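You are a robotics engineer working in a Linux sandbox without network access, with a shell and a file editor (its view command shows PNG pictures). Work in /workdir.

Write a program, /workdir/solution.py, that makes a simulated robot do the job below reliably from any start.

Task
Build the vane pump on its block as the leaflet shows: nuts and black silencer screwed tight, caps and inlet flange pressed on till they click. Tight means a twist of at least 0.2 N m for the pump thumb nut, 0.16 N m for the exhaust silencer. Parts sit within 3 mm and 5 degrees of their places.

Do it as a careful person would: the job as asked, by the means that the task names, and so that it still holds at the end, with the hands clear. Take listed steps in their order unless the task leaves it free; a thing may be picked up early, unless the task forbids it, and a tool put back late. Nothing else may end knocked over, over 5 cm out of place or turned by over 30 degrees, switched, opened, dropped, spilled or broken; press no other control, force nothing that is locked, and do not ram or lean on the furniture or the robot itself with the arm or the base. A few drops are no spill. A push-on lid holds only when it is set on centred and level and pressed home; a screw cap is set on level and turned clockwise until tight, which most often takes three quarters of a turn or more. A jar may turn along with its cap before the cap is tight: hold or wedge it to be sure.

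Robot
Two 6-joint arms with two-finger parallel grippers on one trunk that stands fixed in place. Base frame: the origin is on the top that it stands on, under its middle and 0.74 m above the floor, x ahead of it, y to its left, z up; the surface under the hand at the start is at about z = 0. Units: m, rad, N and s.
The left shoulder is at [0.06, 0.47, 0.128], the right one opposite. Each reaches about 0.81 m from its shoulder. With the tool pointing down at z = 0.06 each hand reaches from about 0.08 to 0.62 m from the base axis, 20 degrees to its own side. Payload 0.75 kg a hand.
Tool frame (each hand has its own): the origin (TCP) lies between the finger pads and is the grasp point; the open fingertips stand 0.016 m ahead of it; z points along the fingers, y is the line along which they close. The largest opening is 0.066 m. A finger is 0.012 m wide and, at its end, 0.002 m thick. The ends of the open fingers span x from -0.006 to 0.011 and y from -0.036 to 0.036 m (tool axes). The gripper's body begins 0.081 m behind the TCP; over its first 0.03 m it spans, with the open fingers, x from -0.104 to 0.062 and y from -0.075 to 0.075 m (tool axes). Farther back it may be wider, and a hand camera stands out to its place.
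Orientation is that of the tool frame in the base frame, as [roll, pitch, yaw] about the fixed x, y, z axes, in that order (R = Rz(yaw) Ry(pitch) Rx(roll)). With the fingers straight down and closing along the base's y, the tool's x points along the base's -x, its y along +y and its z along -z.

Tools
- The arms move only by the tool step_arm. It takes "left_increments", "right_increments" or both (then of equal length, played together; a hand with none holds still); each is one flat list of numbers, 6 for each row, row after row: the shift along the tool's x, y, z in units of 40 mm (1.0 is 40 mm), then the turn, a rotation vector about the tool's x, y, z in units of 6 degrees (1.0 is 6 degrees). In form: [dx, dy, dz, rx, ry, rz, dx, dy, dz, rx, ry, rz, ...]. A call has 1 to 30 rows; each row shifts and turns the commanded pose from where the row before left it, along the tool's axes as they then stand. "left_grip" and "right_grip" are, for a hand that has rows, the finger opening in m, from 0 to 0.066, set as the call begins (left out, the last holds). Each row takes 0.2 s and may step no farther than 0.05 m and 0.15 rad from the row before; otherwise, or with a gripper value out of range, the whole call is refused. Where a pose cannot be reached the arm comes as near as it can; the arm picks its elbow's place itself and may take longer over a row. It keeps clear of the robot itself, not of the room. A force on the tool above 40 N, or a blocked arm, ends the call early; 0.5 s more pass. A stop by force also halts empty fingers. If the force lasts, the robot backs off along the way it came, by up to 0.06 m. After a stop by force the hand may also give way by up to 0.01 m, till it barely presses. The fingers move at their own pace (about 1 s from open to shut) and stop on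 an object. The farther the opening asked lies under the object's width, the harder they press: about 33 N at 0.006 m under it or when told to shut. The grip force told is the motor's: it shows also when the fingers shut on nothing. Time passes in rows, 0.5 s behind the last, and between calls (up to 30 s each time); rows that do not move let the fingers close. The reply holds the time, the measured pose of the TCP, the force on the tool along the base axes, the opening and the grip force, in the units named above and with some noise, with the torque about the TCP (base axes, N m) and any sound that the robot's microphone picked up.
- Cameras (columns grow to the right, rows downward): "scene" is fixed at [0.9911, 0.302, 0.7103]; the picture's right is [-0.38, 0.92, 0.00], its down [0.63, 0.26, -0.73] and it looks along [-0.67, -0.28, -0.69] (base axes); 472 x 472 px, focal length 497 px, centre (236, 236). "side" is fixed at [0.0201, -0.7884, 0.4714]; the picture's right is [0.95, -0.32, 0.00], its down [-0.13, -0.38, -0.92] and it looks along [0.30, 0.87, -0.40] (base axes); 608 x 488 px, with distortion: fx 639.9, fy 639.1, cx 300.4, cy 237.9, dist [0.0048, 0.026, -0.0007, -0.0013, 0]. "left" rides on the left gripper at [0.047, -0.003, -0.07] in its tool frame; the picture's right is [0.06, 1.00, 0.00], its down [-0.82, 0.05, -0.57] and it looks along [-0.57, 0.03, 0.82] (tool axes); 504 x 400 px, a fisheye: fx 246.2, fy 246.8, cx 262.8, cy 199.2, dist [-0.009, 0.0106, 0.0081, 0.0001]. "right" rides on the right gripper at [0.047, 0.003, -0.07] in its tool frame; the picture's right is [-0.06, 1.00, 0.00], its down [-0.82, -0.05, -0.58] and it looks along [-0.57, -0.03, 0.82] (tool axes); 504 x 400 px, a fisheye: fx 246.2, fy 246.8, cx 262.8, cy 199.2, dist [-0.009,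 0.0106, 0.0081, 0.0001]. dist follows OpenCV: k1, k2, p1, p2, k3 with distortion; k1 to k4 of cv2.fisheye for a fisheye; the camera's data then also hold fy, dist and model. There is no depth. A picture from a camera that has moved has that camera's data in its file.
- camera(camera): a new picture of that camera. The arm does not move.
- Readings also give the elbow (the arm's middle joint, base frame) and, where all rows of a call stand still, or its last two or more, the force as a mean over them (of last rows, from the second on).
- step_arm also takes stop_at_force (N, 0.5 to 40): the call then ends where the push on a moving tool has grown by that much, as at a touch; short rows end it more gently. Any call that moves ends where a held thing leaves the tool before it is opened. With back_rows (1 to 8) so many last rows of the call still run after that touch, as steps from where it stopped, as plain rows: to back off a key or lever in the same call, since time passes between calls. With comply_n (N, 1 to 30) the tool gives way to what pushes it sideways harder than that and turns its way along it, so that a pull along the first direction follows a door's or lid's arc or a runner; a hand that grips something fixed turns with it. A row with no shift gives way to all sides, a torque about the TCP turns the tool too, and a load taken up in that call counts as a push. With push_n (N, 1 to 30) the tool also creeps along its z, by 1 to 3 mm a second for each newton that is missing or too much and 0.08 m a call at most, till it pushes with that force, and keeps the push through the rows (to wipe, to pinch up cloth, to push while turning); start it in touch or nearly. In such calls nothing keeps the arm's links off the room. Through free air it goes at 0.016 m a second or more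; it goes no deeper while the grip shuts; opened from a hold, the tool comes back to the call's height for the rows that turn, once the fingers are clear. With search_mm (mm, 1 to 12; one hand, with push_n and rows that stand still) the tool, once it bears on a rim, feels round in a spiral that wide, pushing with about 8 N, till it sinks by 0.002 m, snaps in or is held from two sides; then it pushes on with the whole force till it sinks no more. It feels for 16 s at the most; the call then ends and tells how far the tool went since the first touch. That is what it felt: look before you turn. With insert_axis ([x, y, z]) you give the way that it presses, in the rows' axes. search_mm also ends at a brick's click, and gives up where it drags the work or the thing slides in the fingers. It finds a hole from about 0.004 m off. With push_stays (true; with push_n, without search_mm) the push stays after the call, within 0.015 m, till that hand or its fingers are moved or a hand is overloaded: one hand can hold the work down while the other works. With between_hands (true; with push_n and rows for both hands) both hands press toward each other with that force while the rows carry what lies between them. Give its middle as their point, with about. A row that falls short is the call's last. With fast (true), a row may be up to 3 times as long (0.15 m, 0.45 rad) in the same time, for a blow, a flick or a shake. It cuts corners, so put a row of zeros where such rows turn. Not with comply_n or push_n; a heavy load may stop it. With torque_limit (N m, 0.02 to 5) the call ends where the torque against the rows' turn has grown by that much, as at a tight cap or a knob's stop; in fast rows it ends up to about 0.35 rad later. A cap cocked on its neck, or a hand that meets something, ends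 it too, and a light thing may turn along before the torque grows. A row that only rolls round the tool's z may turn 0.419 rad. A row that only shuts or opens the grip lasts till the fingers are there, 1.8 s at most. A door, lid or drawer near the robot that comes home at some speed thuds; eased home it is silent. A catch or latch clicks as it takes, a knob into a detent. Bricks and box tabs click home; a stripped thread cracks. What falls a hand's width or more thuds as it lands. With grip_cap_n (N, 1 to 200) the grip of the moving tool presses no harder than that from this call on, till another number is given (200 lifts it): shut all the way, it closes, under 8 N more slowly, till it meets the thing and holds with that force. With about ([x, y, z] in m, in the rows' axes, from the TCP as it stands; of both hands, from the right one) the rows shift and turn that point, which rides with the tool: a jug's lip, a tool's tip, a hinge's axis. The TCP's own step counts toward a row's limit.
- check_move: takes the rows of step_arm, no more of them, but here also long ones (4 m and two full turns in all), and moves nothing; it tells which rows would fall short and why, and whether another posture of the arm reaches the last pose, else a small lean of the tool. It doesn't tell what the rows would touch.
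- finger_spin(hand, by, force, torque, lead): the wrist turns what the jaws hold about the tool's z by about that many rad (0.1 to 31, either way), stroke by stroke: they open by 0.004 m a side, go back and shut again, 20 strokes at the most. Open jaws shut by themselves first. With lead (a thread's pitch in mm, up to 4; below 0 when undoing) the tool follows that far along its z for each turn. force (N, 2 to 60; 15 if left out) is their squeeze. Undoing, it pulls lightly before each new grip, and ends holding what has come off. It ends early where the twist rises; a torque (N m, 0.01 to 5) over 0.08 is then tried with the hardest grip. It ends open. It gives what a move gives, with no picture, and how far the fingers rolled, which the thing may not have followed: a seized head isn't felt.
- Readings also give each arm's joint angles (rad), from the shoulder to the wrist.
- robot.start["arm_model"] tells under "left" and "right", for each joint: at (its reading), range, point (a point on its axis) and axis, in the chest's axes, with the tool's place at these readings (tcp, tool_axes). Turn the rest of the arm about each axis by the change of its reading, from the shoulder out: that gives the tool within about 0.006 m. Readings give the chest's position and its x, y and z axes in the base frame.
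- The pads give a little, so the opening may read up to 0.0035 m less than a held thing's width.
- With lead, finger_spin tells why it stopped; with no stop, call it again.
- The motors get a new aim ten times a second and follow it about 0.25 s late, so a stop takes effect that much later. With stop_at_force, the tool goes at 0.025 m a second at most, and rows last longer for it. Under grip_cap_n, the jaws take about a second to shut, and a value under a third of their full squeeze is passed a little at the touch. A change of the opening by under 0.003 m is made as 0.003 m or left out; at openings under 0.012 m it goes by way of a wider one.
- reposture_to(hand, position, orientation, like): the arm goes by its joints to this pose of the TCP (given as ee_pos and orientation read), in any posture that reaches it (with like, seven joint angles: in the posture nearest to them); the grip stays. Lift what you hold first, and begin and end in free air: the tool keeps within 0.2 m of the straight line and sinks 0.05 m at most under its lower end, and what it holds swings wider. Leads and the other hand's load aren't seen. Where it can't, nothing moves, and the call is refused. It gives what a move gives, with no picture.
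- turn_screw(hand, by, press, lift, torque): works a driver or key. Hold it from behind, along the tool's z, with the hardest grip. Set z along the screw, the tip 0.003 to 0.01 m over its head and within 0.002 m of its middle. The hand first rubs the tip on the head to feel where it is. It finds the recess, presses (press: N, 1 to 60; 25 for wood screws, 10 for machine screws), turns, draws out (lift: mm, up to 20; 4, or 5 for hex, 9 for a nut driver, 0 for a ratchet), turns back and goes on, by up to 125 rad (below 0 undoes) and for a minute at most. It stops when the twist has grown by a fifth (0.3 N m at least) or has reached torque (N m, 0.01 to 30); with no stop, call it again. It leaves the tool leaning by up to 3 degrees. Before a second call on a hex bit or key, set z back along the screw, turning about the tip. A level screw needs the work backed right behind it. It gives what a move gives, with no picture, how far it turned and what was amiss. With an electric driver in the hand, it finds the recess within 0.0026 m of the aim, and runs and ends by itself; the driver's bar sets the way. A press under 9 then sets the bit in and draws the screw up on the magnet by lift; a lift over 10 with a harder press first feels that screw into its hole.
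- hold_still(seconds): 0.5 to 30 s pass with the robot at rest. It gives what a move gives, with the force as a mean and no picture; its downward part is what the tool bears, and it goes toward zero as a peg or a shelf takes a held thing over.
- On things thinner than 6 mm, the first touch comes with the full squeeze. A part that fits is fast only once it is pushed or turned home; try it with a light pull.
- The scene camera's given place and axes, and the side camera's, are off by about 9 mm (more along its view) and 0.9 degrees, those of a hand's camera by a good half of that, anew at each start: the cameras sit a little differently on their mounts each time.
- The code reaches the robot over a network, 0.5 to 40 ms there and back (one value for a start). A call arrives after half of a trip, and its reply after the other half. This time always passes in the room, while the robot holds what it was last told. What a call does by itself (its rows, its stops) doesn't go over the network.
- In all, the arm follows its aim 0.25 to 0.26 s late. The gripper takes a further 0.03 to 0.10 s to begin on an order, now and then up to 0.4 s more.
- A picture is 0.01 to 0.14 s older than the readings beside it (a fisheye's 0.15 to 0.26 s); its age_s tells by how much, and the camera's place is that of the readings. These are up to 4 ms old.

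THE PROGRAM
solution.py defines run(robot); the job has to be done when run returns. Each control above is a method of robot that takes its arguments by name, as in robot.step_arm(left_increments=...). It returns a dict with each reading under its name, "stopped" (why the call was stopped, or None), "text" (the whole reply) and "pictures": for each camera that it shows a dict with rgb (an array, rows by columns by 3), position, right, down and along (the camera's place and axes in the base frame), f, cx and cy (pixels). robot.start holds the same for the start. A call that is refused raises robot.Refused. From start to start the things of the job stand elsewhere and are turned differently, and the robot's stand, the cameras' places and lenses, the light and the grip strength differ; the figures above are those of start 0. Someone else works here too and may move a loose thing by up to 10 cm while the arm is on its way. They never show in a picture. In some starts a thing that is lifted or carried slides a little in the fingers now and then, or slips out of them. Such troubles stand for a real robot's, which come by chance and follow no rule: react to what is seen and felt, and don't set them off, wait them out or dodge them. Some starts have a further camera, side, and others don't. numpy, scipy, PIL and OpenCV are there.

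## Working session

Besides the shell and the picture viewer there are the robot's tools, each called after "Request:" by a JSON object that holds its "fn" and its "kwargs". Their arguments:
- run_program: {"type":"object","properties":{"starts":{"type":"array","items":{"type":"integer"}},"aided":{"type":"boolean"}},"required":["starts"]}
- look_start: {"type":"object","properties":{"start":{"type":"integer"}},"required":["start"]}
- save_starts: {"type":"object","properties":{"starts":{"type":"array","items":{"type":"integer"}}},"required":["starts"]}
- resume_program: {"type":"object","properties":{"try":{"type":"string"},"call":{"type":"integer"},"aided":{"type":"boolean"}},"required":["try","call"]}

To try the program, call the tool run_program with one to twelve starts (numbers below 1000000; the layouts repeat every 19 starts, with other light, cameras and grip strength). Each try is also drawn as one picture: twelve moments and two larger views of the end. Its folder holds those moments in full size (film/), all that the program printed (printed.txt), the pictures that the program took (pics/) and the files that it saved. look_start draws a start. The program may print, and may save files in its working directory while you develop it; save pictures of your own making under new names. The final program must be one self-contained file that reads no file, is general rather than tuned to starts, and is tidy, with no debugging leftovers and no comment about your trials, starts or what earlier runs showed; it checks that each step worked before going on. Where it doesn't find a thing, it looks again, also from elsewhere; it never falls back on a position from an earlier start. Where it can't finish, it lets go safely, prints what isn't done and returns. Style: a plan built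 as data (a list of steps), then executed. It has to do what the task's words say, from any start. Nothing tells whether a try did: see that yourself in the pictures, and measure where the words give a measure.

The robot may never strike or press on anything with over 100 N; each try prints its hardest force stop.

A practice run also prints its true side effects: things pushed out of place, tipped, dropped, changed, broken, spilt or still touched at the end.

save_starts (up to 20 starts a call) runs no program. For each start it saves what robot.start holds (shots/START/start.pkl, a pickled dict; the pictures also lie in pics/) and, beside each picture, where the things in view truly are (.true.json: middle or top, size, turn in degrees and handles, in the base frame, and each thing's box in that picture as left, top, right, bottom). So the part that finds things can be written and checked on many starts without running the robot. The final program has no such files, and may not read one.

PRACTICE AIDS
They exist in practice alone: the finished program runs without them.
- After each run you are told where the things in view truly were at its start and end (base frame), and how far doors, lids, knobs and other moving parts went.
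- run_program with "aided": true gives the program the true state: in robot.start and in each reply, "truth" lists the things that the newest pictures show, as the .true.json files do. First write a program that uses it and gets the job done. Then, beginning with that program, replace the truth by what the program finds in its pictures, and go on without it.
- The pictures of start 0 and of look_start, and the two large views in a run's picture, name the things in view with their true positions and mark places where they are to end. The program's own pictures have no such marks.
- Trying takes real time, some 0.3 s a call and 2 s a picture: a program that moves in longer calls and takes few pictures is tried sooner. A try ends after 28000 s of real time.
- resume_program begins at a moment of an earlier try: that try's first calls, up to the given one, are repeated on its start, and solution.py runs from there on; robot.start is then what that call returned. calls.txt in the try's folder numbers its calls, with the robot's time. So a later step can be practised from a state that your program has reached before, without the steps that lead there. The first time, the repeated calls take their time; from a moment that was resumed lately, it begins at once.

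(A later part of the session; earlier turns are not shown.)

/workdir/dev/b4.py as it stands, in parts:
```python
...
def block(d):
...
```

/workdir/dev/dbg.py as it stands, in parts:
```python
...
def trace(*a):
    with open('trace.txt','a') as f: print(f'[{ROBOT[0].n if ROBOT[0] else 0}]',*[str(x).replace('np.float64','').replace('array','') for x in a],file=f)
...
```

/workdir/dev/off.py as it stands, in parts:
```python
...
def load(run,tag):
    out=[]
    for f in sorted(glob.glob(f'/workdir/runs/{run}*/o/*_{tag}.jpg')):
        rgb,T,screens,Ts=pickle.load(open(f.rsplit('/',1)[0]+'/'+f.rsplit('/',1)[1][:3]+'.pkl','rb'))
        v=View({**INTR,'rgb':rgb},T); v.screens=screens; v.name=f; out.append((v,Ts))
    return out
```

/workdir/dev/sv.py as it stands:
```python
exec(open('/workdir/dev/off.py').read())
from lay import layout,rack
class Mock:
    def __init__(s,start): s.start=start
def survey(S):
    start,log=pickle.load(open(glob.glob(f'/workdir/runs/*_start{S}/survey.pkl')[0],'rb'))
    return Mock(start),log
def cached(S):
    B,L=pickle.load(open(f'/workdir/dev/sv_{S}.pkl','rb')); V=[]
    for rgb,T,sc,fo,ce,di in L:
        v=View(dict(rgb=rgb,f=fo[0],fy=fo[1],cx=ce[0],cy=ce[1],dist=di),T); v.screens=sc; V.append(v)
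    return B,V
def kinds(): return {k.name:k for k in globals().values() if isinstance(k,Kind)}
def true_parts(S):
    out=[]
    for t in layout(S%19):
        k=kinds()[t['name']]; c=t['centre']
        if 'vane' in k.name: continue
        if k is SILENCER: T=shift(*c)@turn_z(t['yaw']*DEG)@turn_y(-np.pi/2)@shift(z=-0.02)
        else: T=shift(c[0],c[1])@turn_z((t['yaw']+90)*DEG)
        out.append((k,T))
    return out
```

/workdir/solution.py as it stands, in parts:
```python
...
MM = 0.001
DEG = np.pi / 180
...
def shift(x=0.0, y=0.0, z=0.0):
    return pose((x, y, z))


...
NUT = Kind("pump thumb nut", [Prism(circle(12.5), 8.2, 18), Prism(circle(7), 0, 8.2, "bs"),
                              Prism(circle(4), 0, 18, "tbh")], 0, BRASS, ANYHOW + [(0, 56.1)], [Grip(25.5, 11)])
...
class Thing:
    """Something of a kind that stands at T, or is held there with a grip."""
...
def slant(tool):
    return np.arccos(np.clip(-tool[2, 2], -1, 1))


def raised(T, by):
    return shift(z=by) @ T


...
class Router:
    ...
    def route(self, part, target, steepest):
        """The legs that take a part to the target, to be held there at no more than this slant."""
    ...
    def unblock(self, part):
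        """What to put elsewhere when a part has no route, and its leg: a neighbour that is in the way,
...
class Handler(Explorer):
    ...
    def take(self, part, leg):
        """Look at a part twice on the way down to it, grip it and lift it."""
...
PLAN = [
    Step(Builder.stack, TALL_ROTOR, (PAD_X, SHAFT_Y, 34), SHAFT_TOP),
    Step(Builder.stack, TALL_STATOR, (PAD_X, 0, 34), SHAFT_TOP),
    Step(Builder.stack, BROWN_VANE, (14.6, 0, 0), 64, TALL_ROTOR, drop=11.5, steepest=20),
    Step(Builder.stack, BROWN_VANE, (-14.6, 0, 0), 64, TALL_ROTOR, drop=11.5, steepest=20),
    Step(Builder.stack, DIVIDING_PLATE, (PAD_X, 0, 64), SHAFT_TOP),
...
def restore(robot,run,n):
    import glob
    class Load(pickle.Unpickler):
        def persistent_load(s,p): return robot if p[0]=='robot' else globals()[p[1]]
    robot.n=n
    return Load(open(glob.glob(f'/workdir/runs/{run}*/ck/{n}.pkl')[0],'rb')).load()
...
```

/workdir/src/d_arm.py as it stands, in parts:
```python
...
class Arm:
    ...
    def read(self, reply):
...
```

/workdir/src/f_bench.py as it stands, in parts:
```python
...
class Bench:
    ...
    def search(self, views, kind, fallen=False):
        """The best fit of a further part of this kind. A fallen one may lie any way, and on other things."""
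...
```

Request:
{"fn": "run_program", "kwargs": {"starts": [308,310,312], "aided": true}}

```text
start 308: the program ran to its end; ended at 2229 s after 1198 calls; force stops 0; side effects: none; picture: runs/045_start308/film.png
truly, at the start (base frame, m): tall rotor middle [0.341, 0.439, 0.015], turned 65.0 degrees; tall stator middle [0.059, 0.146, 0.015], turned 145.0 degrees; dividing plate middle [0.501, 0.431, 0.005], turned -137.0 degrees; short rotor middle [0.114, -0.021, 0.01], turned -89.0 degrees; short stator middle [0.307, -0.176, 0.01], turned -72.0 degrees; end plate middle [0.506, -0.215, 0.006], turned -65.0 degrees; brown vane middle [0.19, 0.154, 0.019], turned -90.0 degrees; brown vane middle [0.19, 0.118, 0.019], turned -90.0 degrees; black vane middle [0.19, 0.082, 0.014], turned -90.0 degrees; black vane middle [0.19, 0.046, 0.014], turned -90.0 degrees; pump thumb nut middle [0.448, 0.258, 0.009], turned 104.0 degrees; pump thumb nut middle [0.288, -0.064, 0.009], turned 72.0 degrees; shaft cap middle [0.395, -0.214, 0.009], turned -124.0 degrees; inlet flange middle [0.33, 0.284, 0.015], turned -82.0 degrees; ballast cap middle [0.116, 0.236, 0.009], turned 150.0 degrees; exhaust silencer middle [0.262, 0.264, 0.016], turned 44.0 degrees
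truly, at the end (base frame, m): tall rotor middle [0.34, 0.106, 0.049], turned 90.0 degrees; tall stator middle [0.34, 0.099, 0.049], turned -90.0 degrees; dividing plate middle [0.34, 0.1, 0.069], turned -90.0 degrees; short rotor middle [0.34, 0.106, 0.084], turned -90.0 degrees; short stator middle [0.34, 0.1, 0.084], turned -90.0 degrees; end plate middle [0.34, 0.101, 0.1], turned -90.0 degrees; brown vane middle [0.326, 0.105, 0.049], turned 90.0 degrees; brown vane middle [0.354, 0.106, 0.049], turned -90.0 degrees; black vane middle [0.354, 0.105, 0.084], turned -91.0 degrees; black vane middle [0.326, 0.106, 0.084], turned 90.0 degrees; pump thumb nut middle [0.34, 0.142, 0.115], turned -112.0 degrees; pump thumb nut middle [0.34, 0.058, 0.115], turned -170.0 degrees; shaft cap middle [0.34, 0.106, 0.117], turned -106.0 degrees; inlet flange middle [0.268, 0.151, 0.047], turned -92.0 degrees; ballast cap middle [0.268, 0.1, 0.042], turned -135.0 degrees; exhaust silencer middle [0.268, 0.049, 0.052], turned 69.0 degrees
stack the black vane: the black vane has slid too far in the fingers
The pump is built.

start 310: the program ran to its end; ended at 1754 s after 706 calls; force stops 0; side effects: none; picture: runs/045_start310/film.png
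truly, at the start (base frame, m): tall rotor middle [0.505, 0.303, 0.015], turned -35.0 degrees; tall stator middle [0.163, 0.299, 0.015], turned 162.0 degrees; dividing plate middle [0.329, 0.271, 0.005], turned -113.0 degrees; short rotor middle [0.298, -0.132, 0.01], turned 119.0 degrees; short stator middle [0.113, 0.038, 0.01], turned 106.0 degrees; end plate middle [0.123, -0.175, 0.006], turned 51.0 degrees; brown vane middle [0.19, 0.104, 0.019], turned -90.0 degrees; brown vane middle [0.19, 0.068, 0.019], turned -90.0 degrees; black vane middle [0.19, 0.032, 0.014], turned -90.0 degrees; black vane middle [0.19, -0.004, 0.014], turned -90.0 degrees; pump thumb nut middle [0.37, -0.121, 0.009], turned 90.0 degrees; pump thumb nut middle [0.282, -0.241, 0.009], turned -122.0 degrees; shaft cap middle [0.441, -0.245, 0.009], turned -29.0 degrees; inlet flange middle [0.472, 0.167, 0.015], turned -124.0 degrees; ballast cap middle [0.228, 0.099, 0.009], turned 38.0 degrees; exhaust silencer middle [0.334, 0.424, 0.016], turned -99.0 degrees
truly, at the end (base frame, m): tall rotor middle [0.34, 0.056, 0.049], turned 91.0 degrees; tall stator middle [0.341, 0.05, 0.049], turned -90.0 degrees; dividing plate middle [0.34, 0.051, 0.069], turned -90.0 degrees; short rotor middle [0.34, 0.056, 0.084], turned 87.0 degrees; short stator middle [0.229, 0.042, 0.026], turned 90.0 degrees; end plate middle [0.123, -0.175, 0.006], turned 51.0 degrees; brown vane middle [0.325, 0.056, 0.049], turned 91.0 degrees; brown vane middle [0.354, 0.056, 0.049], turned -89.0 degrees; black vane middle [0.19, 0.032, 0.014], turned -90.0 degrees; black vane middle [0.189, -0.005, 0.014], turned -91.0 degrees; pump thumb nut middle [0.37, -0.121, 0.009], turned 90.0 degrees; pump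 thumb nut middle [0.282, -0.241, 0.009], turned -122.0 degrees; shaft cap middle [0.441, -0.245, 0.009], turned -29.0 degrees; inlet flange middle [0.472, 0.167, 0.015], turned -124.0 degrees; ballast cap middle [0.23, 0.121, 0.009], turned 43.0 degrees; exhaust silencer middle [0.334, 0.424, 0.016], turned -99.0 degrees
stack the short stator: the short stator isn't between the fingers
stack the short stator: no short stator was found
stack the short stator: no short stator was found
stack the short stator: no short stator was found
stack the short stator: no short stator was found
stack the short stator: no short stator was found
Stopped: stack the short stator failed 6 times
Not done: stack the short stator; stack the black vane; stack the black vane; stack the end plate; screw the pump thumb nut; screw the pump thumb nut; screw the exhaust silencer; press the shaft cap; press the ballast cap; press the inlet flange

start 312: the program ran to its end; ended at 2526 s after 1313 calls; force stops 0; side effects: none; picture: runs/045_start312/film.png
truly, at the start (base frame, m): tall rotor middle [0.159, 0.133, 0.015], turned 172.0 degrees; tall stator middle [0.18, 0.353, 0.015], turned 22.0 degrees; dividing plate middle [0.408, 0.345, 0.005], turned 58.0 degrees; short rotor middle [0.241, -0.283, 0.01], turned -71.0 degrees; short stator middle [0.302, -0.136, 0.01], turned -68.0 degrees; end plate middle [0.428, -0.225, 0.006], turned 107.0 degrees; brown vane middle [0.24, 0.104, 0.019], turned -90.0 degrees; brown vane middle [0.24, 0.068, 0.019], turned -90.0 degrees; black vane middle [0.24, 0.032, 0.014], turned -90.0 degrees; black vane middle [0.24, -0.004, 0.014], turned -90.0 degrees; pump thumb nut middle [0.508, -0.004, 0.009], turned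 -135.0 degrees; pump thumb nut middle [0.504, -0.149, 0.009], turned 134.0 degrees; shaft cap middle [0.425, -0.115, 0.009], turned 68.0 degrees; inlet flange middle [0.382, 0.241, 0.015], turned -49.0 degrees; ballast cap middle [0.281, 0.249, 0.009], turned -171.0 degrees; exhaust silencer middle [0.502, 0.217, 0.016], turned 49.0 degrees
truly, at the end (base frame, m): tall rotor middle [0.39, 0.056, 0.049], turned -89.0 degrees; tall stator middle [0.39, 0.049, 0.049], turned -90.0 degrees; dividing plate middle [0.39, 0.051, 0.069], turned -90.0 degrees; short rotor middle [0.39, 0.056, 0.084], turned -89.0 degrees; short stator middle [0.39, 0.05, 0.084], turned -90.0 degrees; end plate middle [0.39, 0.05, 0.1], turned -90.0 degrees; brown vane middle [0.374, 0.056, 0.049], turned 90.0 degrees; brown vane middle [0.404, 0.056, 0.049], turned -91.0 degrees; black vane middle [0.404, 0.056, 0.084], turned -90.0 degrees; black vane middle [0.375, 0.056, 0.084], turned 91.0 degrees; pump thumb nut middle [0.39, 0.008, 0.115], turned -173.0 degrees; pump thumb nut middle [0.39, 0.092, 0.115], turned -65.0 degrees; shaft cap middle [0.39, 0.056, 0.117], turned 82.0 degrees; inlet flange middle [0.318, 0.101, 0.047], turned -51.0 degrees; ballast cap middle [0.318, 0.05, 0.041], turned 23.0 degrees; exhaust silencer middle [0.318, -0.001, 0.052], turned 13.0 degrees
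stack the brown vane: the brown vane has slid too far in the fingers
screw the exhaust silencer: the fingers met something beside the exhaust silencer
The pump is built.
```

```bash
cd /workdir; cat > dev/sheet.py <<'EOF'
import sys,glob,cv2,numpy as np,os
run,a,b=sys.argv[1],int(sys.argv[2]),int(sys.argv[3]); cols=int(sys.argv[4]) if len(sys.argv)>4 else 5
crop=[int(x) for x in sys.argv[5].split(',')] if len(sys.argv)>5 else None; sc=float(sys.argv[6]) if len(sys.argv)>6 else 0.6
fs=sorted((int(os.path.basename(f).split('_')[0]),f) for f in glob.glob(f'/workdir/runs/{run}/pics/*.png'))
ims=[]
for n,f in fs:
    if a<=n<=b:
        im=cv2.imread(f)
        if crop: im=im[crop[1]:crop[3],crop[0]:crop[2]]
        im=cv2.resize(im,None,fx=sc,fy=sc,interpolation=cv2.INTER_AREA if sc<1 else cv2.INTER_CUBIC)
        cv2.putText(im,os.path.basename(f)[:-4],(3,14),0,0.5,(0,0,255),1); ims.append(im)
while len(ims)%cols: ims.append(ims[0]*0)
cv2.imwrite('/workdir/v/a.png',np.vstack([np.hstack(ims[i:i+cols]) for i in range(0,len(ims),cols)]))
EOF
python3 dev/sheet.py 044_start308 365 470 6 100,60,420,330 0.7
```

```text
(no output)
```

View /workdir/v/a.png

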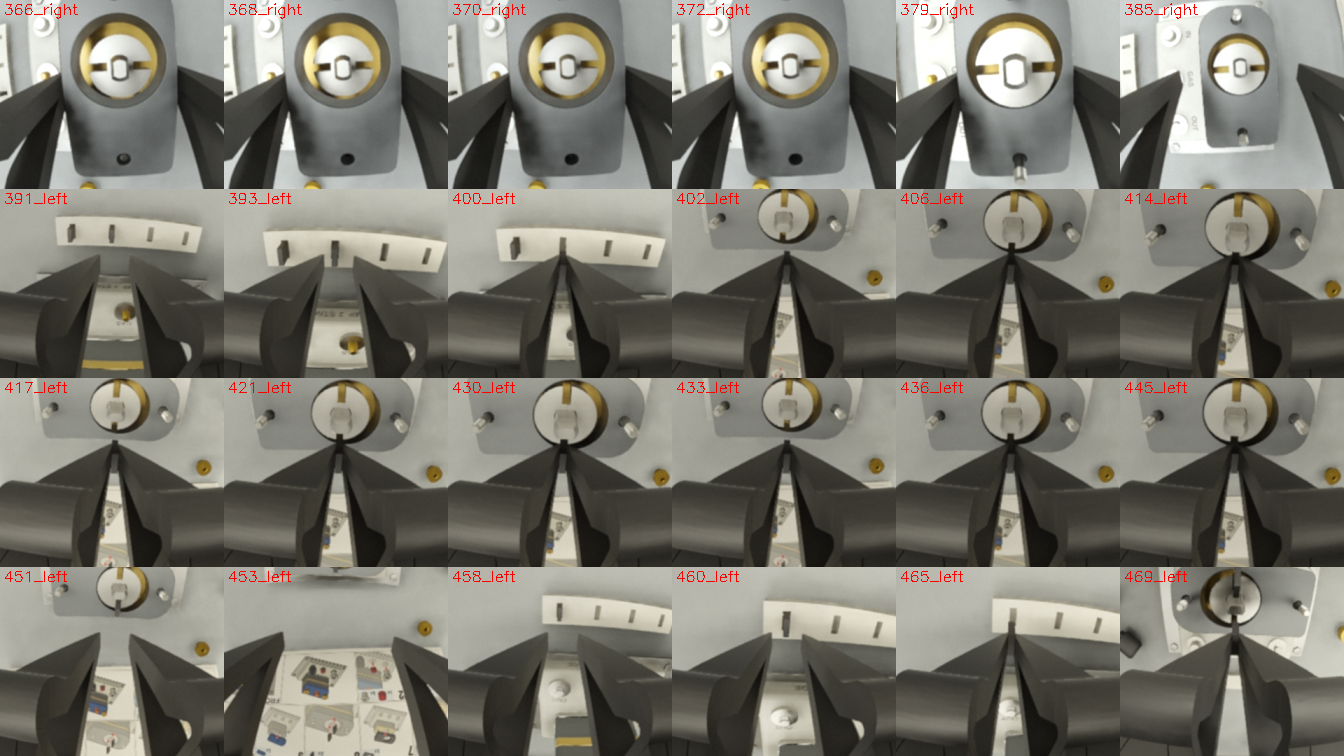

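```bash
cd /workdir; python3 - <<'EOF'
import cv2,numpy as np
ims=[]
for n,box in ((400,(215,100,315,220)),(402,(215,90,315,210)),(406,(215,90,315,210)),(414,(215,90,315,210)),(417,(215,90,315,210)),(421,(215,90,315,210)),(430,(215,90,315,210)),(445,(215,90,315,210)),(451,(215,50,315,170)),(453,(215,0,315,120)),(469,(215,50,315,170))):
    im=cv2.imread(f'runs/044_start308/pics/{n}_left.png')[box[1]:box[3],box[0]:box[2]]
    im=(255*(im/255.)**0.7).astype(np.uint8)
    im=cv2.resize(im,None,fx=3,fy=3,interpolation=cv2.INTER_CUBIC); cv2.putText(im,str(n),(3,14),0,0.5,(0,0,255),1); ims.append(im)
ims.append(ims[0]*0)
cv2.imwrite('v/a.png',np.vstack([np.hstack(ims[:4]),np.hstack(ims[4:8]),np.hstack(ims[8:])]))
EOF
sed -n 398,456p runs/044_start308/calls.txt | tr '\n' ';'; grep -n "black vane" -A32 runs/045_start308/trace.txt | sed -n 1,75p | cut -c1-190
```

```text
398 740.1 s step_arm;399 741.5 s step_arm;400 742.4 s step_arm;401 743.1 s step_arm;402 744.2 s step_arm;403 744.2 s camera;404 746.4 s step_arm;405 747.1 s step_arm;406 748.2 s step_arm;407 750.6 s step_arm;408 752.7 s step_arm;409 752.7 s camera;410 756.1 s step_arm;411 756.1 s camera;412 756.8 s check_move;413 756.8 s check_move;414 761.3 s step_arm;415 761.4 s camera;416 763.7 s step_arm;417 763.7 s camera;418 765.7 s step_arm;419 767.5 s step_arm;420 768.6 s step_arm;421 771.3 s step_arm;422 771.3 s camera;423 778.1 s step_arm;424 784.7 s step_arm;425 787.6 s step_arm;426 787.6 s camera;427 790.0 s step_arm;428 791.7 s step_arm;429 791.7 s camera;430 793.3 s step_arm;431 794.5 s step_arm;432 795.4 s step_arm;433 796.3 s step_arm;434 797.4 s step_arm;435 797.4 s camera;436 800.3 s step_arm;437 803.5 s step_arm;438 803.5 s camera;439 805.9 s step_arm;440 807.6 s step_arm;441 809.4 s step_arm;442 809.4 s camera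;443 811.6 s step_arm;444 813.3 s step_arm;445 814.4 s step_arm;446 815.4 s step_arm;447 816.3 s step_arm;448 817.2 s step_arm;449 818.1 s step_arm;450 819.0 s step_arm;451 820.0 s step_arm;452 820.0 s camera;453 821.1 s step_arm;454 822.2 s step_arm;455 824.6 s step_arm;456 826.7 s step_arm;235:[366] ===== 7 stack the black vane 722.2
236:[366] route black vane ['left 0/0 (0.2,0.7) [0.35 0.11]']
237:[372] refit black vane 0.74 0.64 [ 0.78  0.27 -0.    0.01  0.02 -0.34] 94
238:[374] refit black vane 0.55 0.77 [-0.34 -0.42  0.02  0.01  0.01 -0.05] 95
239-[377] settle 2 [-0.06 -0.41  0.4 ]
240-[380] held 3.0 8.1 0.64 0.73 [-0.01 -0.36  0.43  0.   -0.02  0.32] 96
241-[382] held 3.0 9.0 0.7 0.73 [-0.15 -0.06 -0.06  0.19  0.07 -0.14] 97
242-[382] block 0.72 125 [ 0.16 -0.16  0.04  0.   -0.18 -0.11] 98
243-[385] settle 2 [ 0.56 -0.91  2.17]
244-[386] held 3.0 7.2 0.8 0.51 [-0.04  0.06  0.01 -0.1  -0.    0.12] 99
245-[386] block 0.65 104 [ 0.09  0.14 -0.16  0.04 -0.26 -0.19] 100
246-[388] settle 2 [ 1.05 -0.98  0.7 ]
247-[389] lower 96 [-1.04 -0.26 -1.39] [-1.1  0.5  3.6]
248-[390] lower 93 [-0.54  0.45 -0.98] [-0.7 -2.   6.5]
249-[391] lower 90 [ 0.71  0.71 -0.39] [ 1.6 -1.4  5.3]
250-[392] lower 87 [ 0.23 -0.14 -0.09] [ 0.8 -2.2  6.9]
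251-[393] lower 84 [ 0.19  0.72 -0.01] [ 1.1 -1.3  5. ]
252-[394] lower 79 [0.12 0.65 1.89] [ 6.2 -6.2 15.8]
253-[395] held 2.9 2.8 0.93 0.17 [-0.04 -0.05 -0.02  0.01 -0.   -0.07] 101
254-[395] block 0.59 84 [ 0.13 -0.11 -0.4  -0.04 -0.04 -0.15] 102
255-[395] INSERTED [ 0.19  0.85 -2.79 -0.04 -0.41  0.05]
256-[395] aside 0.81 [('tall ro', 90.0, 0), ('short r', -90.0, 0), ('brown v', 90.0, 0), ('brown v', -90.0, 0), ('black v', -90.0, 0)]
257-[396] drawn -0.4 -0.49
258-[401] block 0.73 129 [-0.16  0.38 -1.8   0.13 -0.04 -0.07] 103
259:[401] inspect black vane 0.63 0.62 3 [ 0.53 -0.24  0.85  0.01  0.01  0.07] [2.] True 104
260-[401] rotor 0.88 [28.88  5.8  74.85  0.01 -0.03 -0.92] [('tall ro', 90.0, 0), ('short r', -91.0, 0), ('brown v', 90.0, 0), ('brown v', -90.0, 0), ('black v', -90.0, 0)]
261-[401] CHECKPOINT
262:[401] ===== 8 stack the black vane 782.8
263:[401] route black vane ['left 0/0 (0.2,0.8) [0.32 0.11]']
264:[405] refit black vane 0.67 0.64 [ 0.42  0.3  -0.17  0.02  0.02  0.19] 105
265:[407] refit black vane 0.72 0.64 [ 0.36 -0.55 -0.2   0.03  0.03 -0.26] 106
266-[411] settle 3 [ 0.1  -0.18  0.48]
267-[414] held 3.0 8.5 0.67 0.73 [-0.19 -0.16  0.42 -0.    0.01  0.31] 107
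268-[418] held 3.0 9.0 0.65 0.77 [ 0.03 -0.04 -0.2   0.08  2.73 -0.14] 108
269-[418] block 0.64 141 [ 0.18  0.15  0.07 -0.03  0.05 -0.15] 109
270-[421] settle 2 [ 0.84 -0.81  0.86]
271-[422] held 3.0 6.5 0.72 0.49 [-0.32  0.04 -0.55 -0.07 12.34  0.14] 110
272-[422] block 0.6 117 [-0.34  0.39 -2.21  0.04  0.14 -0.13] 111
273-[424] settle 2 [ 0.32  0.47 -1.3 ]
274-[425] lower 92 [-0.51  0.6  -0.08] [ 8.  -7.9 14. ]
275-[426] lower 89 [-0.26  0.32  2.8 ] [ 3.7 -1.1 11.9]
276-[427] lower 86 [ 0.21 -0.33  5.68] [ 8.7 -6.  20.1]
277-[428] held 3.0 3.7 0.74 0.25 [-0.    0.03 -0.03 -0.   -0.    0.09] 112
278-[428] block 0.58 119 [-0.05 -0.65 -0.45 -0.05  0.01 -0.15] 113
279-[428] INSERTED [ 0.12 -0.68  7.21  0.26  0.01 -0.07]
280-[431] held 3.0 7.9 0.56 0.79 [ 0.04 -0.12  0.01 -0.1   0.05 -0.1 ] 114
281-[431] block 0.61 145 [-0.33 -0.07 -0.25  0.05  0.03 -0.05] 115
282-[434] settle 2 [ 1.22 -1.02 -0.22]
283-[435] held 3.0 5.1 0.64 0.44 [ 0.54  0.08 -1.32  0.11  0.    0.12] 116
284-[435] block 0.57 122 [-0.05 -0.12 -0.35  0.06  0.05 -0.14] 117
285-[436] settle 1 [-0.51 -0.06 -0.71]
286-[437] lower 94 [-0.33  1.29 -0.96] [ 2.5 -4.6 10.1]
287-[438] lower 91 [-0.11  1.3   1.94] [-1.3  2.7  7.9]
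288-[439] lower 88 [0.15 0.88 4.52] [ 7.6 -7.5 19.2]
289-[440] held 3.0 4.9 0.81 0.31 [0.11 0.02 0.03 0.   0.   0.  ] 118
290-[440] block 0.57 115 [-0.28 -0.21 -0.42 -0.03  0.04 -0.17] 119
291-[440] INSERTED [-0.46 -0.96  8.34  0.03 -0.   -0.07]
292-[443] held 3.0 9.1 0.61 0.84 [-0.05 -0.04 -0.2  -0.2   8.7  -0.07] 120
293-[443] block 0.61 140 [-0.37  0.69 -0.13  0.06  0.01 -0.12] 121
294:[443] TROUBLE the black vane has slid too far in the fingers
295-[448] held 3.0 8.8 0.63 0.79 [  0.16  -0.11   1.66  -0.01 -14.85   0.04] 122
296:[455] route black vane ['left 0/0 (0.0,0.8) [0.32 0.11]']
297:[459] refit black vane 0.87 1.0 [-1.01  0.11 -0.28  0.04 -0.01  0.61] 123
298:[461] refit black vane 0.95 1.0 [ 0.4   0.03 -0.27  0.03  0.01 -0.  ] 124
299-[464] settle 2 [-0.73  0.26  0.65]
300-[467] held 3.0 9.5 0.74 0.73 [-0.47 -0.82  0.72  0.11  0.04 -0.14] 125
301-[470] held 3.0 9.0 0.7 0.73 [ 0.14  0.08 -0.13  0.23  2.25 -0.11] 126
302-[470] block 0.63 138 [-0.8   0.19 -0.03  0.03  0.23 -0.21] 127
303-[473] settle 2 [ 1.42 -0.39  1.75]
304-[474] held 3.0 6.0 0.68 0.49 [ 0.22 -0.03  0.07 -0.18 -0.03  0.01] 128
305-[474] block 0.6 121 [ 0.58 -0.49  0.01 -0.1  -0.08 -0.21] 129
306-[476] settle 2 [ 1.47 -1.78  0.2 ]
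307-[477] lower 95 [ 0.64 -0.73  1.73] [  8.8 -13.3   2. ]
308-[478] lower 92 [ 0.63 -0.78  1.02] [  6.6 -10.3   3.6]
309-[479] lower 89 [ 0.8  -1.04  2.61] [0.  1.2 9. ]
```

View /workdir/v/a.png

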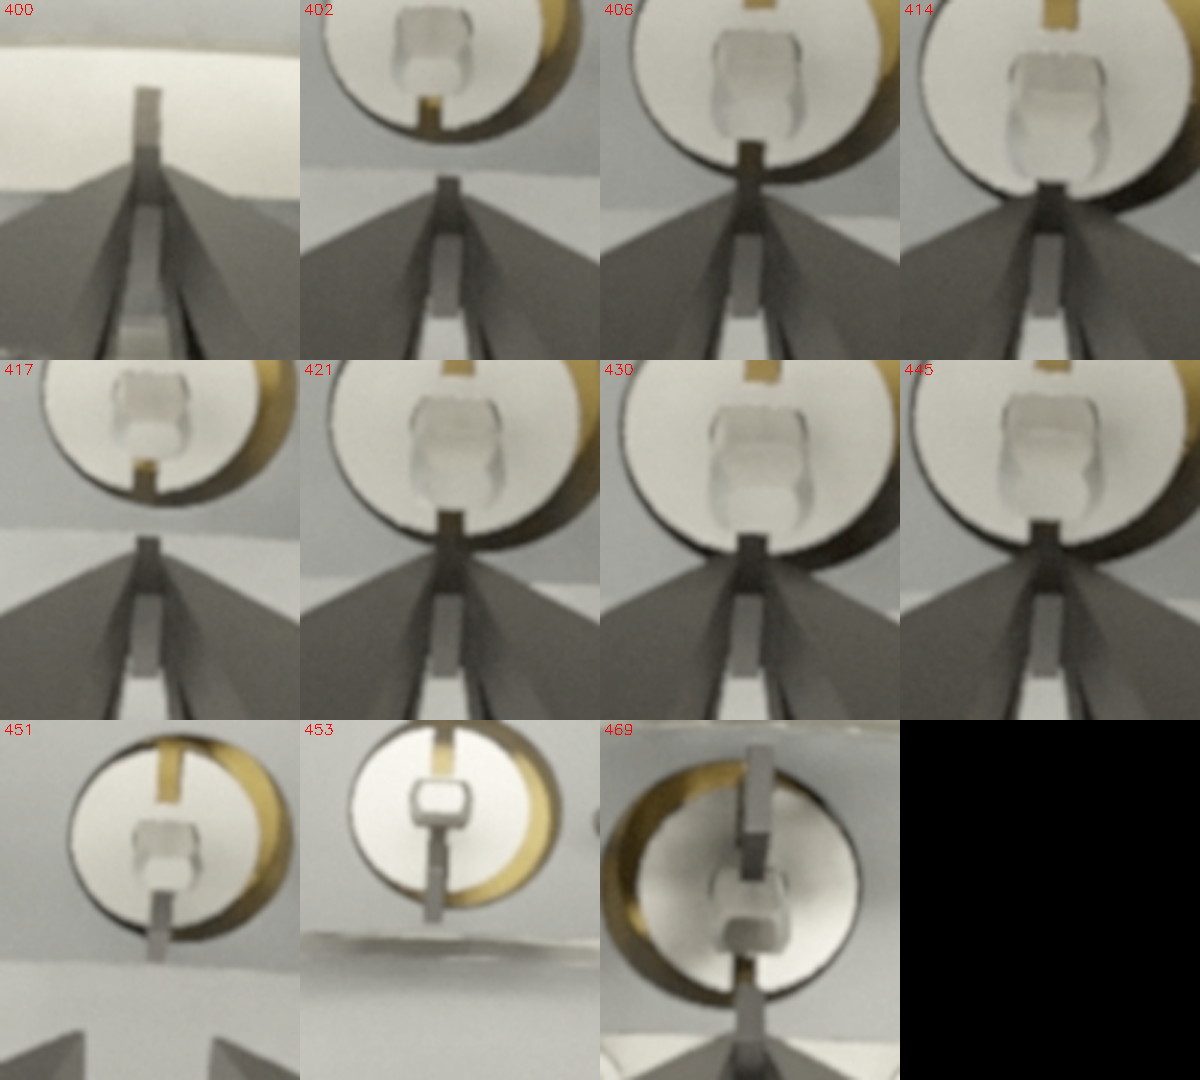

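```bash
cd /workdir; python3 - <<'EOF'
import json,glob,re,numpy as np
for run,ns in (('044_start308',(400,402,406,414,417,421,430,433,436,445)),):
    for n in ns:
        j=json.load(open(f'runs/{run}/pics/{n}_left.json')); print(n,round(np.degrees(np.arcsin(-j['along'][2])),1),end='; ')
print()
for f in sorted(glob.glob('runs/04[025]_*/trace.txt')):
    t=open(f).read()
    out=[]
    for sec in re.split(r'=====',t)[1:]:
        if 'vane' not in sec.split('\n')[0]: continue
        s=[];
        for l in sec.split('\n'):
            m=re.match(r'\[\d+\] held .*\[(.*)\]',l)
            if m:
                v=[float(x) for x in m.group(1).split()]; s.append(f'{v[4]:.0f}' if abs(v[4])>1.5 else '.')
            elif 'INSERTED' in l: s.append('I%.0f'%float(re.search(r'INSERTED \[(.*)\]',l).group(1).split()[2]))
            elif 'TROUBLE' in l: s.append('T')
            elif ' route ' in l: s.append('R')
        out.append(' '.join(s[1:]))
    print(f[5:17],' | '.join(out))
EOF
```

```text
400 52.8; 402 48.4; 406 48.3; 414 48.2; 417 48.5; 421 48.5; 430 48.3; 433 48.3; 436 48.9; 445 48.3; 
040_start239 . . . . I-3 | . . . . I-3 | 3 . -4 . I5 . . . I5 . . . I-5 | . . -2 . I-3
040_start240 . . . . I-3 | . 3 . . I15 . . . I15 . . . I-4 | . . . . I6 . . . I6 . . . I-4 | . . . . I-3
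040_start241 . . . . I-2 | . . . . I-3 | . . . . I-2 | . 3 . . I-3
040_start242 . . . . I-4 | . . . . I-5 | . . R . . . . I6 . . . I-4 | . . . . I-1
040_start243 . . . . I15 . . . I-3 | . . . . I-4 | . 3 . . I-3 | . . -4 . I-2
040_start244 . . . . I15 . . . I13 11 . . I-5 | . . . . I-4 | . . . . I6 . . . I-3 | . 3 . . I-6
040_start245 . . . . I-5 | . 2 . . I-4 | . . . . I-3 | . . . . I-3
040_start246 . . . . I-5 | . 3 . . I-4 | . . . . I-5 | . 4 . . I-4
042_start247 22 -21 . . I-3 | . . . . I17 . . . I-3 | . . . . I-4 | . . . . I-3
042_start248 . . . . I16 4 . . I-3 | . . . . I-3 | . . . . I3 12 . . I6 . . . I-4 | . . . . I-5
042_start250 . . . . I-2 | . . . . I17 . . . I-2 | . . . . I-3 | . 3 -5 . I-3
042_start251 . . . . I-2 | . 6 . . I16 . . . I-2 | . . . . I-1 | . . . . I-1
042_start252 . . . . I-2 | . . . . I-4 | . 7 -2 . I-3 | . . . . I-3
042_start253 . 5 . . I-3 | . . . . I17 . . . I-3 | . 2 . . I6 5 . . I-3 | . . . . I-4
045_start308 . . . . I16 2 . . I-3 | . . . . I-1 | . . . . I-3 | . 3 12 . I7 . . . I8 9 T -15 R . 2 . . I7 . . . I-3
045_start310 . . . . I-4 | . . . . I17 2 . . I-2
045_start312 . . . . I16 . . . I-3 | 19 . T -18 R . . . . I-2 | . . . . I6 5 . . I7 . . . I7 . . . I-4 | . . . . I-4
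```

```bash
cd /workdir; ls runs/044_start312/pics/*.png | tail -45 | xargs -n1 basename | tr '\n' ' '; tail -50 runs/044_start312/calls.txt | awk '{printf "%s:%s:%s ",$1,$2,substr($4,1,5)}'; python3 dev/sheet.py 044_start312 470 600 6 0,0,504,400 0.5
```

```text
393_right.png 398_right.png 402_right.png 404_right.png 415_right.png 420_right.png 425_left.png 428_left.png 433_left.png 435_left.png 438_left.png 443_left.png 446_left.png 450_left.png 459_left.png 464_left.png 468_left.png 470_left.png 477_left.png 481_left.png 485_left.png 495_left.png 501_left.png 508_right.png 510_right.png 516_right.png 520_right.png 524_right.png 533_right.png 538_right.png 543_right.png 545_right.png 551_right.png 555_right.png 566_right.png 568_right.png 573_right.png 576_right.png 589_left.png 591_left.png 604_right.png 606_right.png 608_right.png 611_right.png 614_right.png 519:1022.0:step_ 520:1022.1:camer 521:1024.0:step_ 522:1025.8:step_ 523:1026.9:step_ 524:1029.7:step_ 525:1029.7:camer 526:1036.4:step_ 527:1037.8:step_ 528:1037.8:camer 529:1040.0:step_ 530:1041.3:step_ 531:1042.1:step_ 532:1043.2:step_ 533:1045.7:step_ 534:1047.9:step_ 535:1055.4:step_ 536:1056.6:step_ 537:1056.6:check 538:1056.6:check 539:1063.2:step_ 540:1064.1:step_ 541:1064.1:camer 542:1066.3:step_ 543:1066.3:camer 544:1068.5:step_ 545:1070.3:step_ 546:1072.0:step_ 547:1073.1:step_ 548:1075.5:step_ 549:1076.3:repos 550:1077.8:step_ 551:1080.8:step_ 552:1087.1:step_ 553:1093.6:step_ 554:1094.4:step_ 555:1094.4:camer 556:1100.9:step_ 557:1100.9:camer 558:1107.6:step_ 559:1107.6:camer 560:1114.2:step_ 561:1115.9:step_ 562:1116.0:camer 563:1122.5:step_ 564:1127.7:step_ 565:1127.7:camer 566:1132.7:step_ 567:1169.2:step_ 568:1173.2:step_ 
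```

View /workdir/v/a.png

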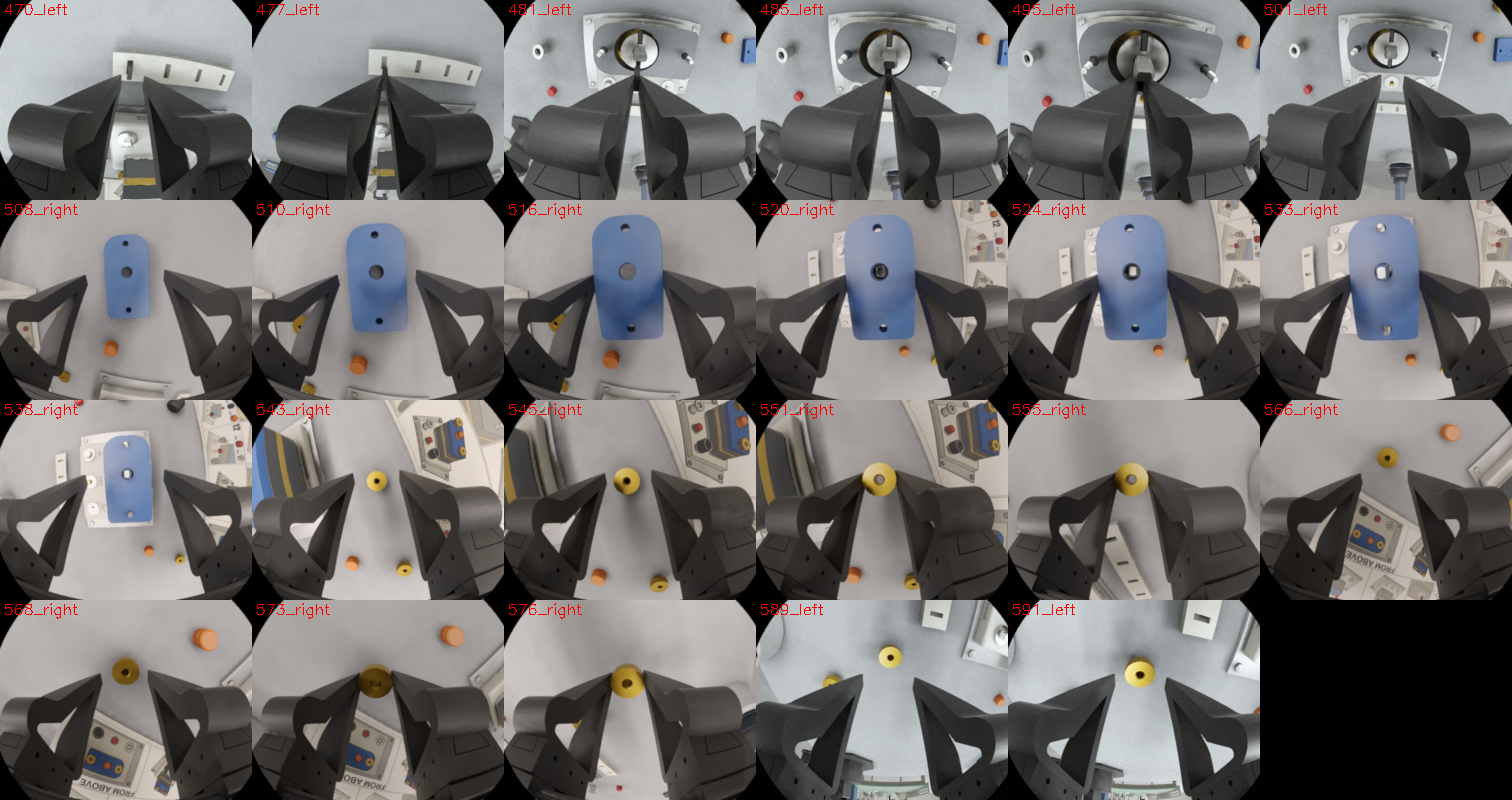

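```bash
cd /workdir; python3 dev/sheet.py 044_start312 590 620 3 0,0,504,400 0.9; cat runs/044_start312/pics/611_right.json; tail -3 runs/044_start312/calls.txt
```

```text
{"position": [0.1681, -0.1995, 0.142], "right": [-0.862, 0.5065, -0.0171], "down": [0.3281, 0.5835, 0.743], "along": [0.3863, 0.6349, -0.6691], "f": 246.2, "cx": 262.8, "cy": 199.2, "fy": 246.8, "dist": [-0.009, 0.0106, 0.0081, 0.0001], "model": "fisheye", "age_s": 0.188}566 1132.7 s step_arm
567 1169.2 s step_arm
568 1173.2 s step_arm
```

View /workdir/v/a.png

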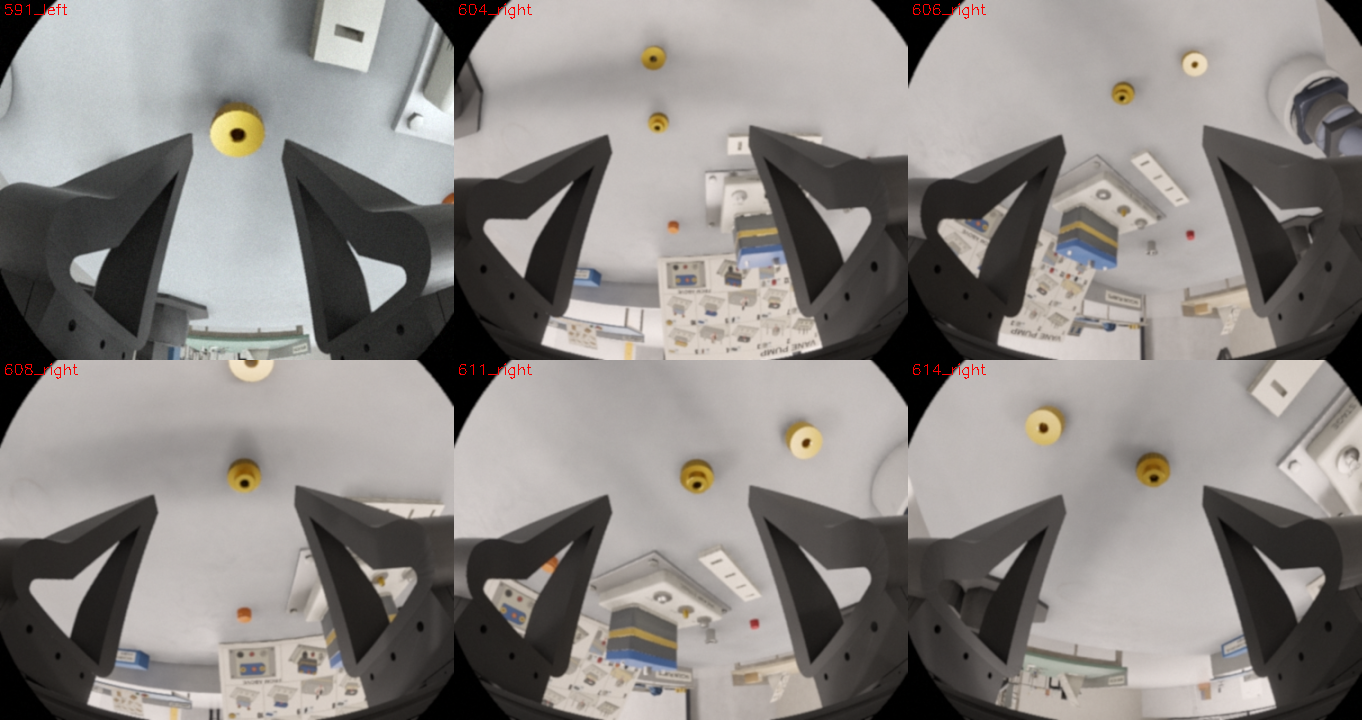

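```bash
cd /workdir; cat dev/r7.py; grep -n "=====" runs/045_start312/trace.txt | sed -n 10,12p; grep -n "short stator" -A14 runs/045_start310/trace.txt | sed -n 1,60p | cut -c1-200
```

```text
exec(open('/workdir/dev/sv.py').read())
import time
def trace(*a): pass
def bench_of(S):
    K=kinds(); B,V=cached(S); L=[Thing(K[n],T) for n,T in pickle.load(open(f'/workdir/dev/bench_{S}.pkl','rb'))]
    b=Bench(B); b.fixtures+=[t for t in L if t.kind is LEAFLET]; b.loose=L[5:]; return b
def show(l): return f"{l.arm.side[0]}{slant(l.take.tool)/DEG:.0f}/{slant(l.give.tool)/DEG:.0f}({l.take.cost:.1f},{l.give.cost:.1f})"
S=104
r,log=survey(S); F=Builder(r); F.bench=b=bench_of(S); F.router=R=Router(b,F.arms)
seen=set()
for s in PLAN:
    k=s.kind
    if k in seen or len(k.rests)<2: continue
    seen.add(k)
    for rest in k.rests:
        if rest[2,2]>0.9: continue
        p=Thing(k,shift(0.2,0.2)@turn_z(0.3)@rest); b.loose=[p]; t=time.time()
        T=raised(b.block.T@(s.place if not s.host else shift(PAD_X*MM,SHAFT_Y*MM,0.074)@s.place),s.drop)
        legs=R.route(p,T,s.steepest)
        print(k.name,rest[2,:3].round(2),'>'.join(map(show,legs)) if legs else 'NONE',round(time.time()-t),flush=True)
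348:[516] ===== 9 stack the end plate 987.0
387:[565] ===== 10 screw the pump thumb nut 1076.9
530:[806] ===== 11 screw the pump thumb nut 1559.4
3:[70] found [('tall stator', (0.77)), ('short stator', (0.81)), ('dividing plate', (0.83)), ('end plate', (0.87)), ('tall rotor', (0.79)), ('short rotor', (0.78)), ('exhaust silencer', (0.79)), ('inl
4-[70] CHECKPOINT
5-[70] ===== 0 stack the tall rotor 188.7
6-[70] route tall rotor ['left 4/4 (0.0,0.2) [0.33 0.06]']
7-[74] refit tall rotor 0.77 1.0 [-0.78 -0.68  0.5  -0.05 -0.08  0.57] 1
8-[76] refit tall rotor 0.72 1.0 [ 0.29  0.79 -0.41  0.16  0.01  0.04] 2
9-[78] settle 1 [ 0.15 -0.4   1.14]
10-[81] held 36.3 50.9 0.83 1.0 [ 0.12 -0.   -0.41 -0.03 -0.11  0.01] 3
11-[85] held 36.3 49.6 0.81 1.0 [-0.04 -0.02  0.14 -0.01  0.08  0.13] 4
12-[85] block 0.81 129 [-0.14  0.32 -0.47  0.11  0.22 -0.04] 5
13-[88] settle 2 [-0.05  0.06  1.58]
14-[89] held 36.3 50.4 0.83 1.0 [-0.01  0.02  0.06  0.02  0.04  0.03] 6
15-[89] block 0.79 116 [-0.3   0.41 -1.09  0.1   0.21  0.03] 7
16-[90] settle 1 [ 0.32  0.07 -1.41]
17-[91] lower 118 [ 0.15 -0.29  0.7 ] [  9.8 -15.4   0.3]
--
205:[315] ===== 6 stack the short stator 611.8
206:[315] route short stator ['left 38/37 (1.8,1.3) [0.33 0.05]']
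207-[317] REPLY check_move None {'left hand would fall short': "row 16, 17 (row 16: the arm would meet the robot's body; short by 0.006 m and 0.0 rad; another posture of the arm reaches the last pose)
208:[318] route short stator ['right 45/45 (1.5,0.9) [0.12 0.2 ]', 'left 0/0 (0.0,0.2) [0.33 0.05]']
209:[323] refit short stator 0.82 0.58 [-1.02  0.69  0.06  0.44 -0.08 -0.09] 77
210:[325] refit short stator 0.73 0.86 [-0.03 -0.71 -0.27 -0.38 -0.2   0.03] 78
211-[327] settle 1 [-0.32 -0.15  0.13]
212-[330] held 55.4 44.6 0.51 0.96 [ 0.27  0.36 -0.19  0.19  0.2  -0.17] 79
213-[331] REPLY step_arm stopped in row 12 (right hand): the held thing left the tool; the commanded pose is now the measured one {'stopped in row 12 (right hand)': 'the held thing left the tool; the 
214-[331] STOP stopped in row 12 (right hand): the held thing left the tool; the commanded pose is now th [ 2.8 12.9  2.9] [ 1.33  0.15  1.72  0.61  0.67 -0.91]
215:[332] TROUBLE the short stator isn't between the fingers
216:[340] seek short stator 2 0.0 0.0 [80, 81]
217:[345] seek short stator 4 0.0 0.0 [82, 83]
218:[353] seek short stator 6 0.0 0.0 [84, 85]
219:[355] seek short stator 7 0.0 0.0 [86]
220:[424] seek short stator 36 0.55 [696.93 578.24  48.9 ] [87, 88]
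221:[432] confirm short stator 3 0.24 62 [701.91 581.71  46.2 ] [0.06 0.06 1.  ] [89, 90, 91]
222:[432] seek short stator 36 0.0 0.0 [92, 93]
223:[432] TROUBLE no short stator was found
224:[500] seek short stator 29 0.0 0.0 [94, 95]
225:[500] TROUBLE no short stator was found
226:[568] seek short stator 29 0.0 0.0 [96, 97]
227:[568] TROUBLE no short stator was found
228:[636] seek short stator 29 0.0 0.0 [98, 99]
229:[636] TROUBLE no short stator was found
230:[704] seek short stator 29 0.0 0.0 [100, 101]
231:[704] TROUBLE no short stator was found
```

```bash
cd /workdir; cat > dev/r8.py <<'EOF'
import sys,time,pickle,glob
src=open('/workdir/solution.py').read(); exec(src)
def trace(*a): pass
class R0: start=None; Refused=Exception
def show(l): return f"{l.arm.side[0]}{slant(l.take.tool)/DEG:.0f}/{slant(l.give.tool)/DEG:.0f}({l.take.cost:.1f},{l.give.cost:.1f})"
F=restore(R0(),'045_start312',565); b=F.bench; R=F.router
b.loose=[p for p in b.loose if p.kind is not NUT]+[Thing(NUT,shift(0.117,-0.1))]
s=PLAN[10]; T=raised(b.block.T@s.place,s.drop)
for dz in (0,-1,-2,-3):
    p=Thing(NUT,shift(0.201,-0.107,dz*MM)@NUT.rests[2]); b.loose.append(p); t=time.time()
    legs=R.route(p,T,s.steepest)
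    print(dz,'>'.join(map(show,legs)) if legs else ('NONE',R.unblock(p)[1] is not None),round(time.time()-t),flush=True)
    b.loose.remove(p)
EOF
python3 dev/r8.py; python3 - <<'EOF'
import cv2,numpy as np,glob
ims=[cv2.resize(cv2.imread(glob.glob(f'/workdir/runs/045_start310/o/{n:03d}_*.jpg')[0]),None,fx=0.5,fy=0.5,interpolation=cv2.INTER_AREA) for n in range(80,86)]
cv2.imwrite('/workdir/v/a.png',np.vstack([np.hstack(ims[:3]),np.hstack(ims[3:])]))
EOF
```

```text
0 r38/52(0.8,1.2)>l15/19(0.1,0.2)>l49/8(1.0,0.6) 26
-1 r38/52(1.2,1.2)>l15/19(0.1,0.2)>l49/8(1.0,0.6) 27
-2 r38/52(6.8,1.2)>l15/19(0.1,0.2)>l49/8(1.0,0.6) 27
-3 ('NONE', False) 7
```

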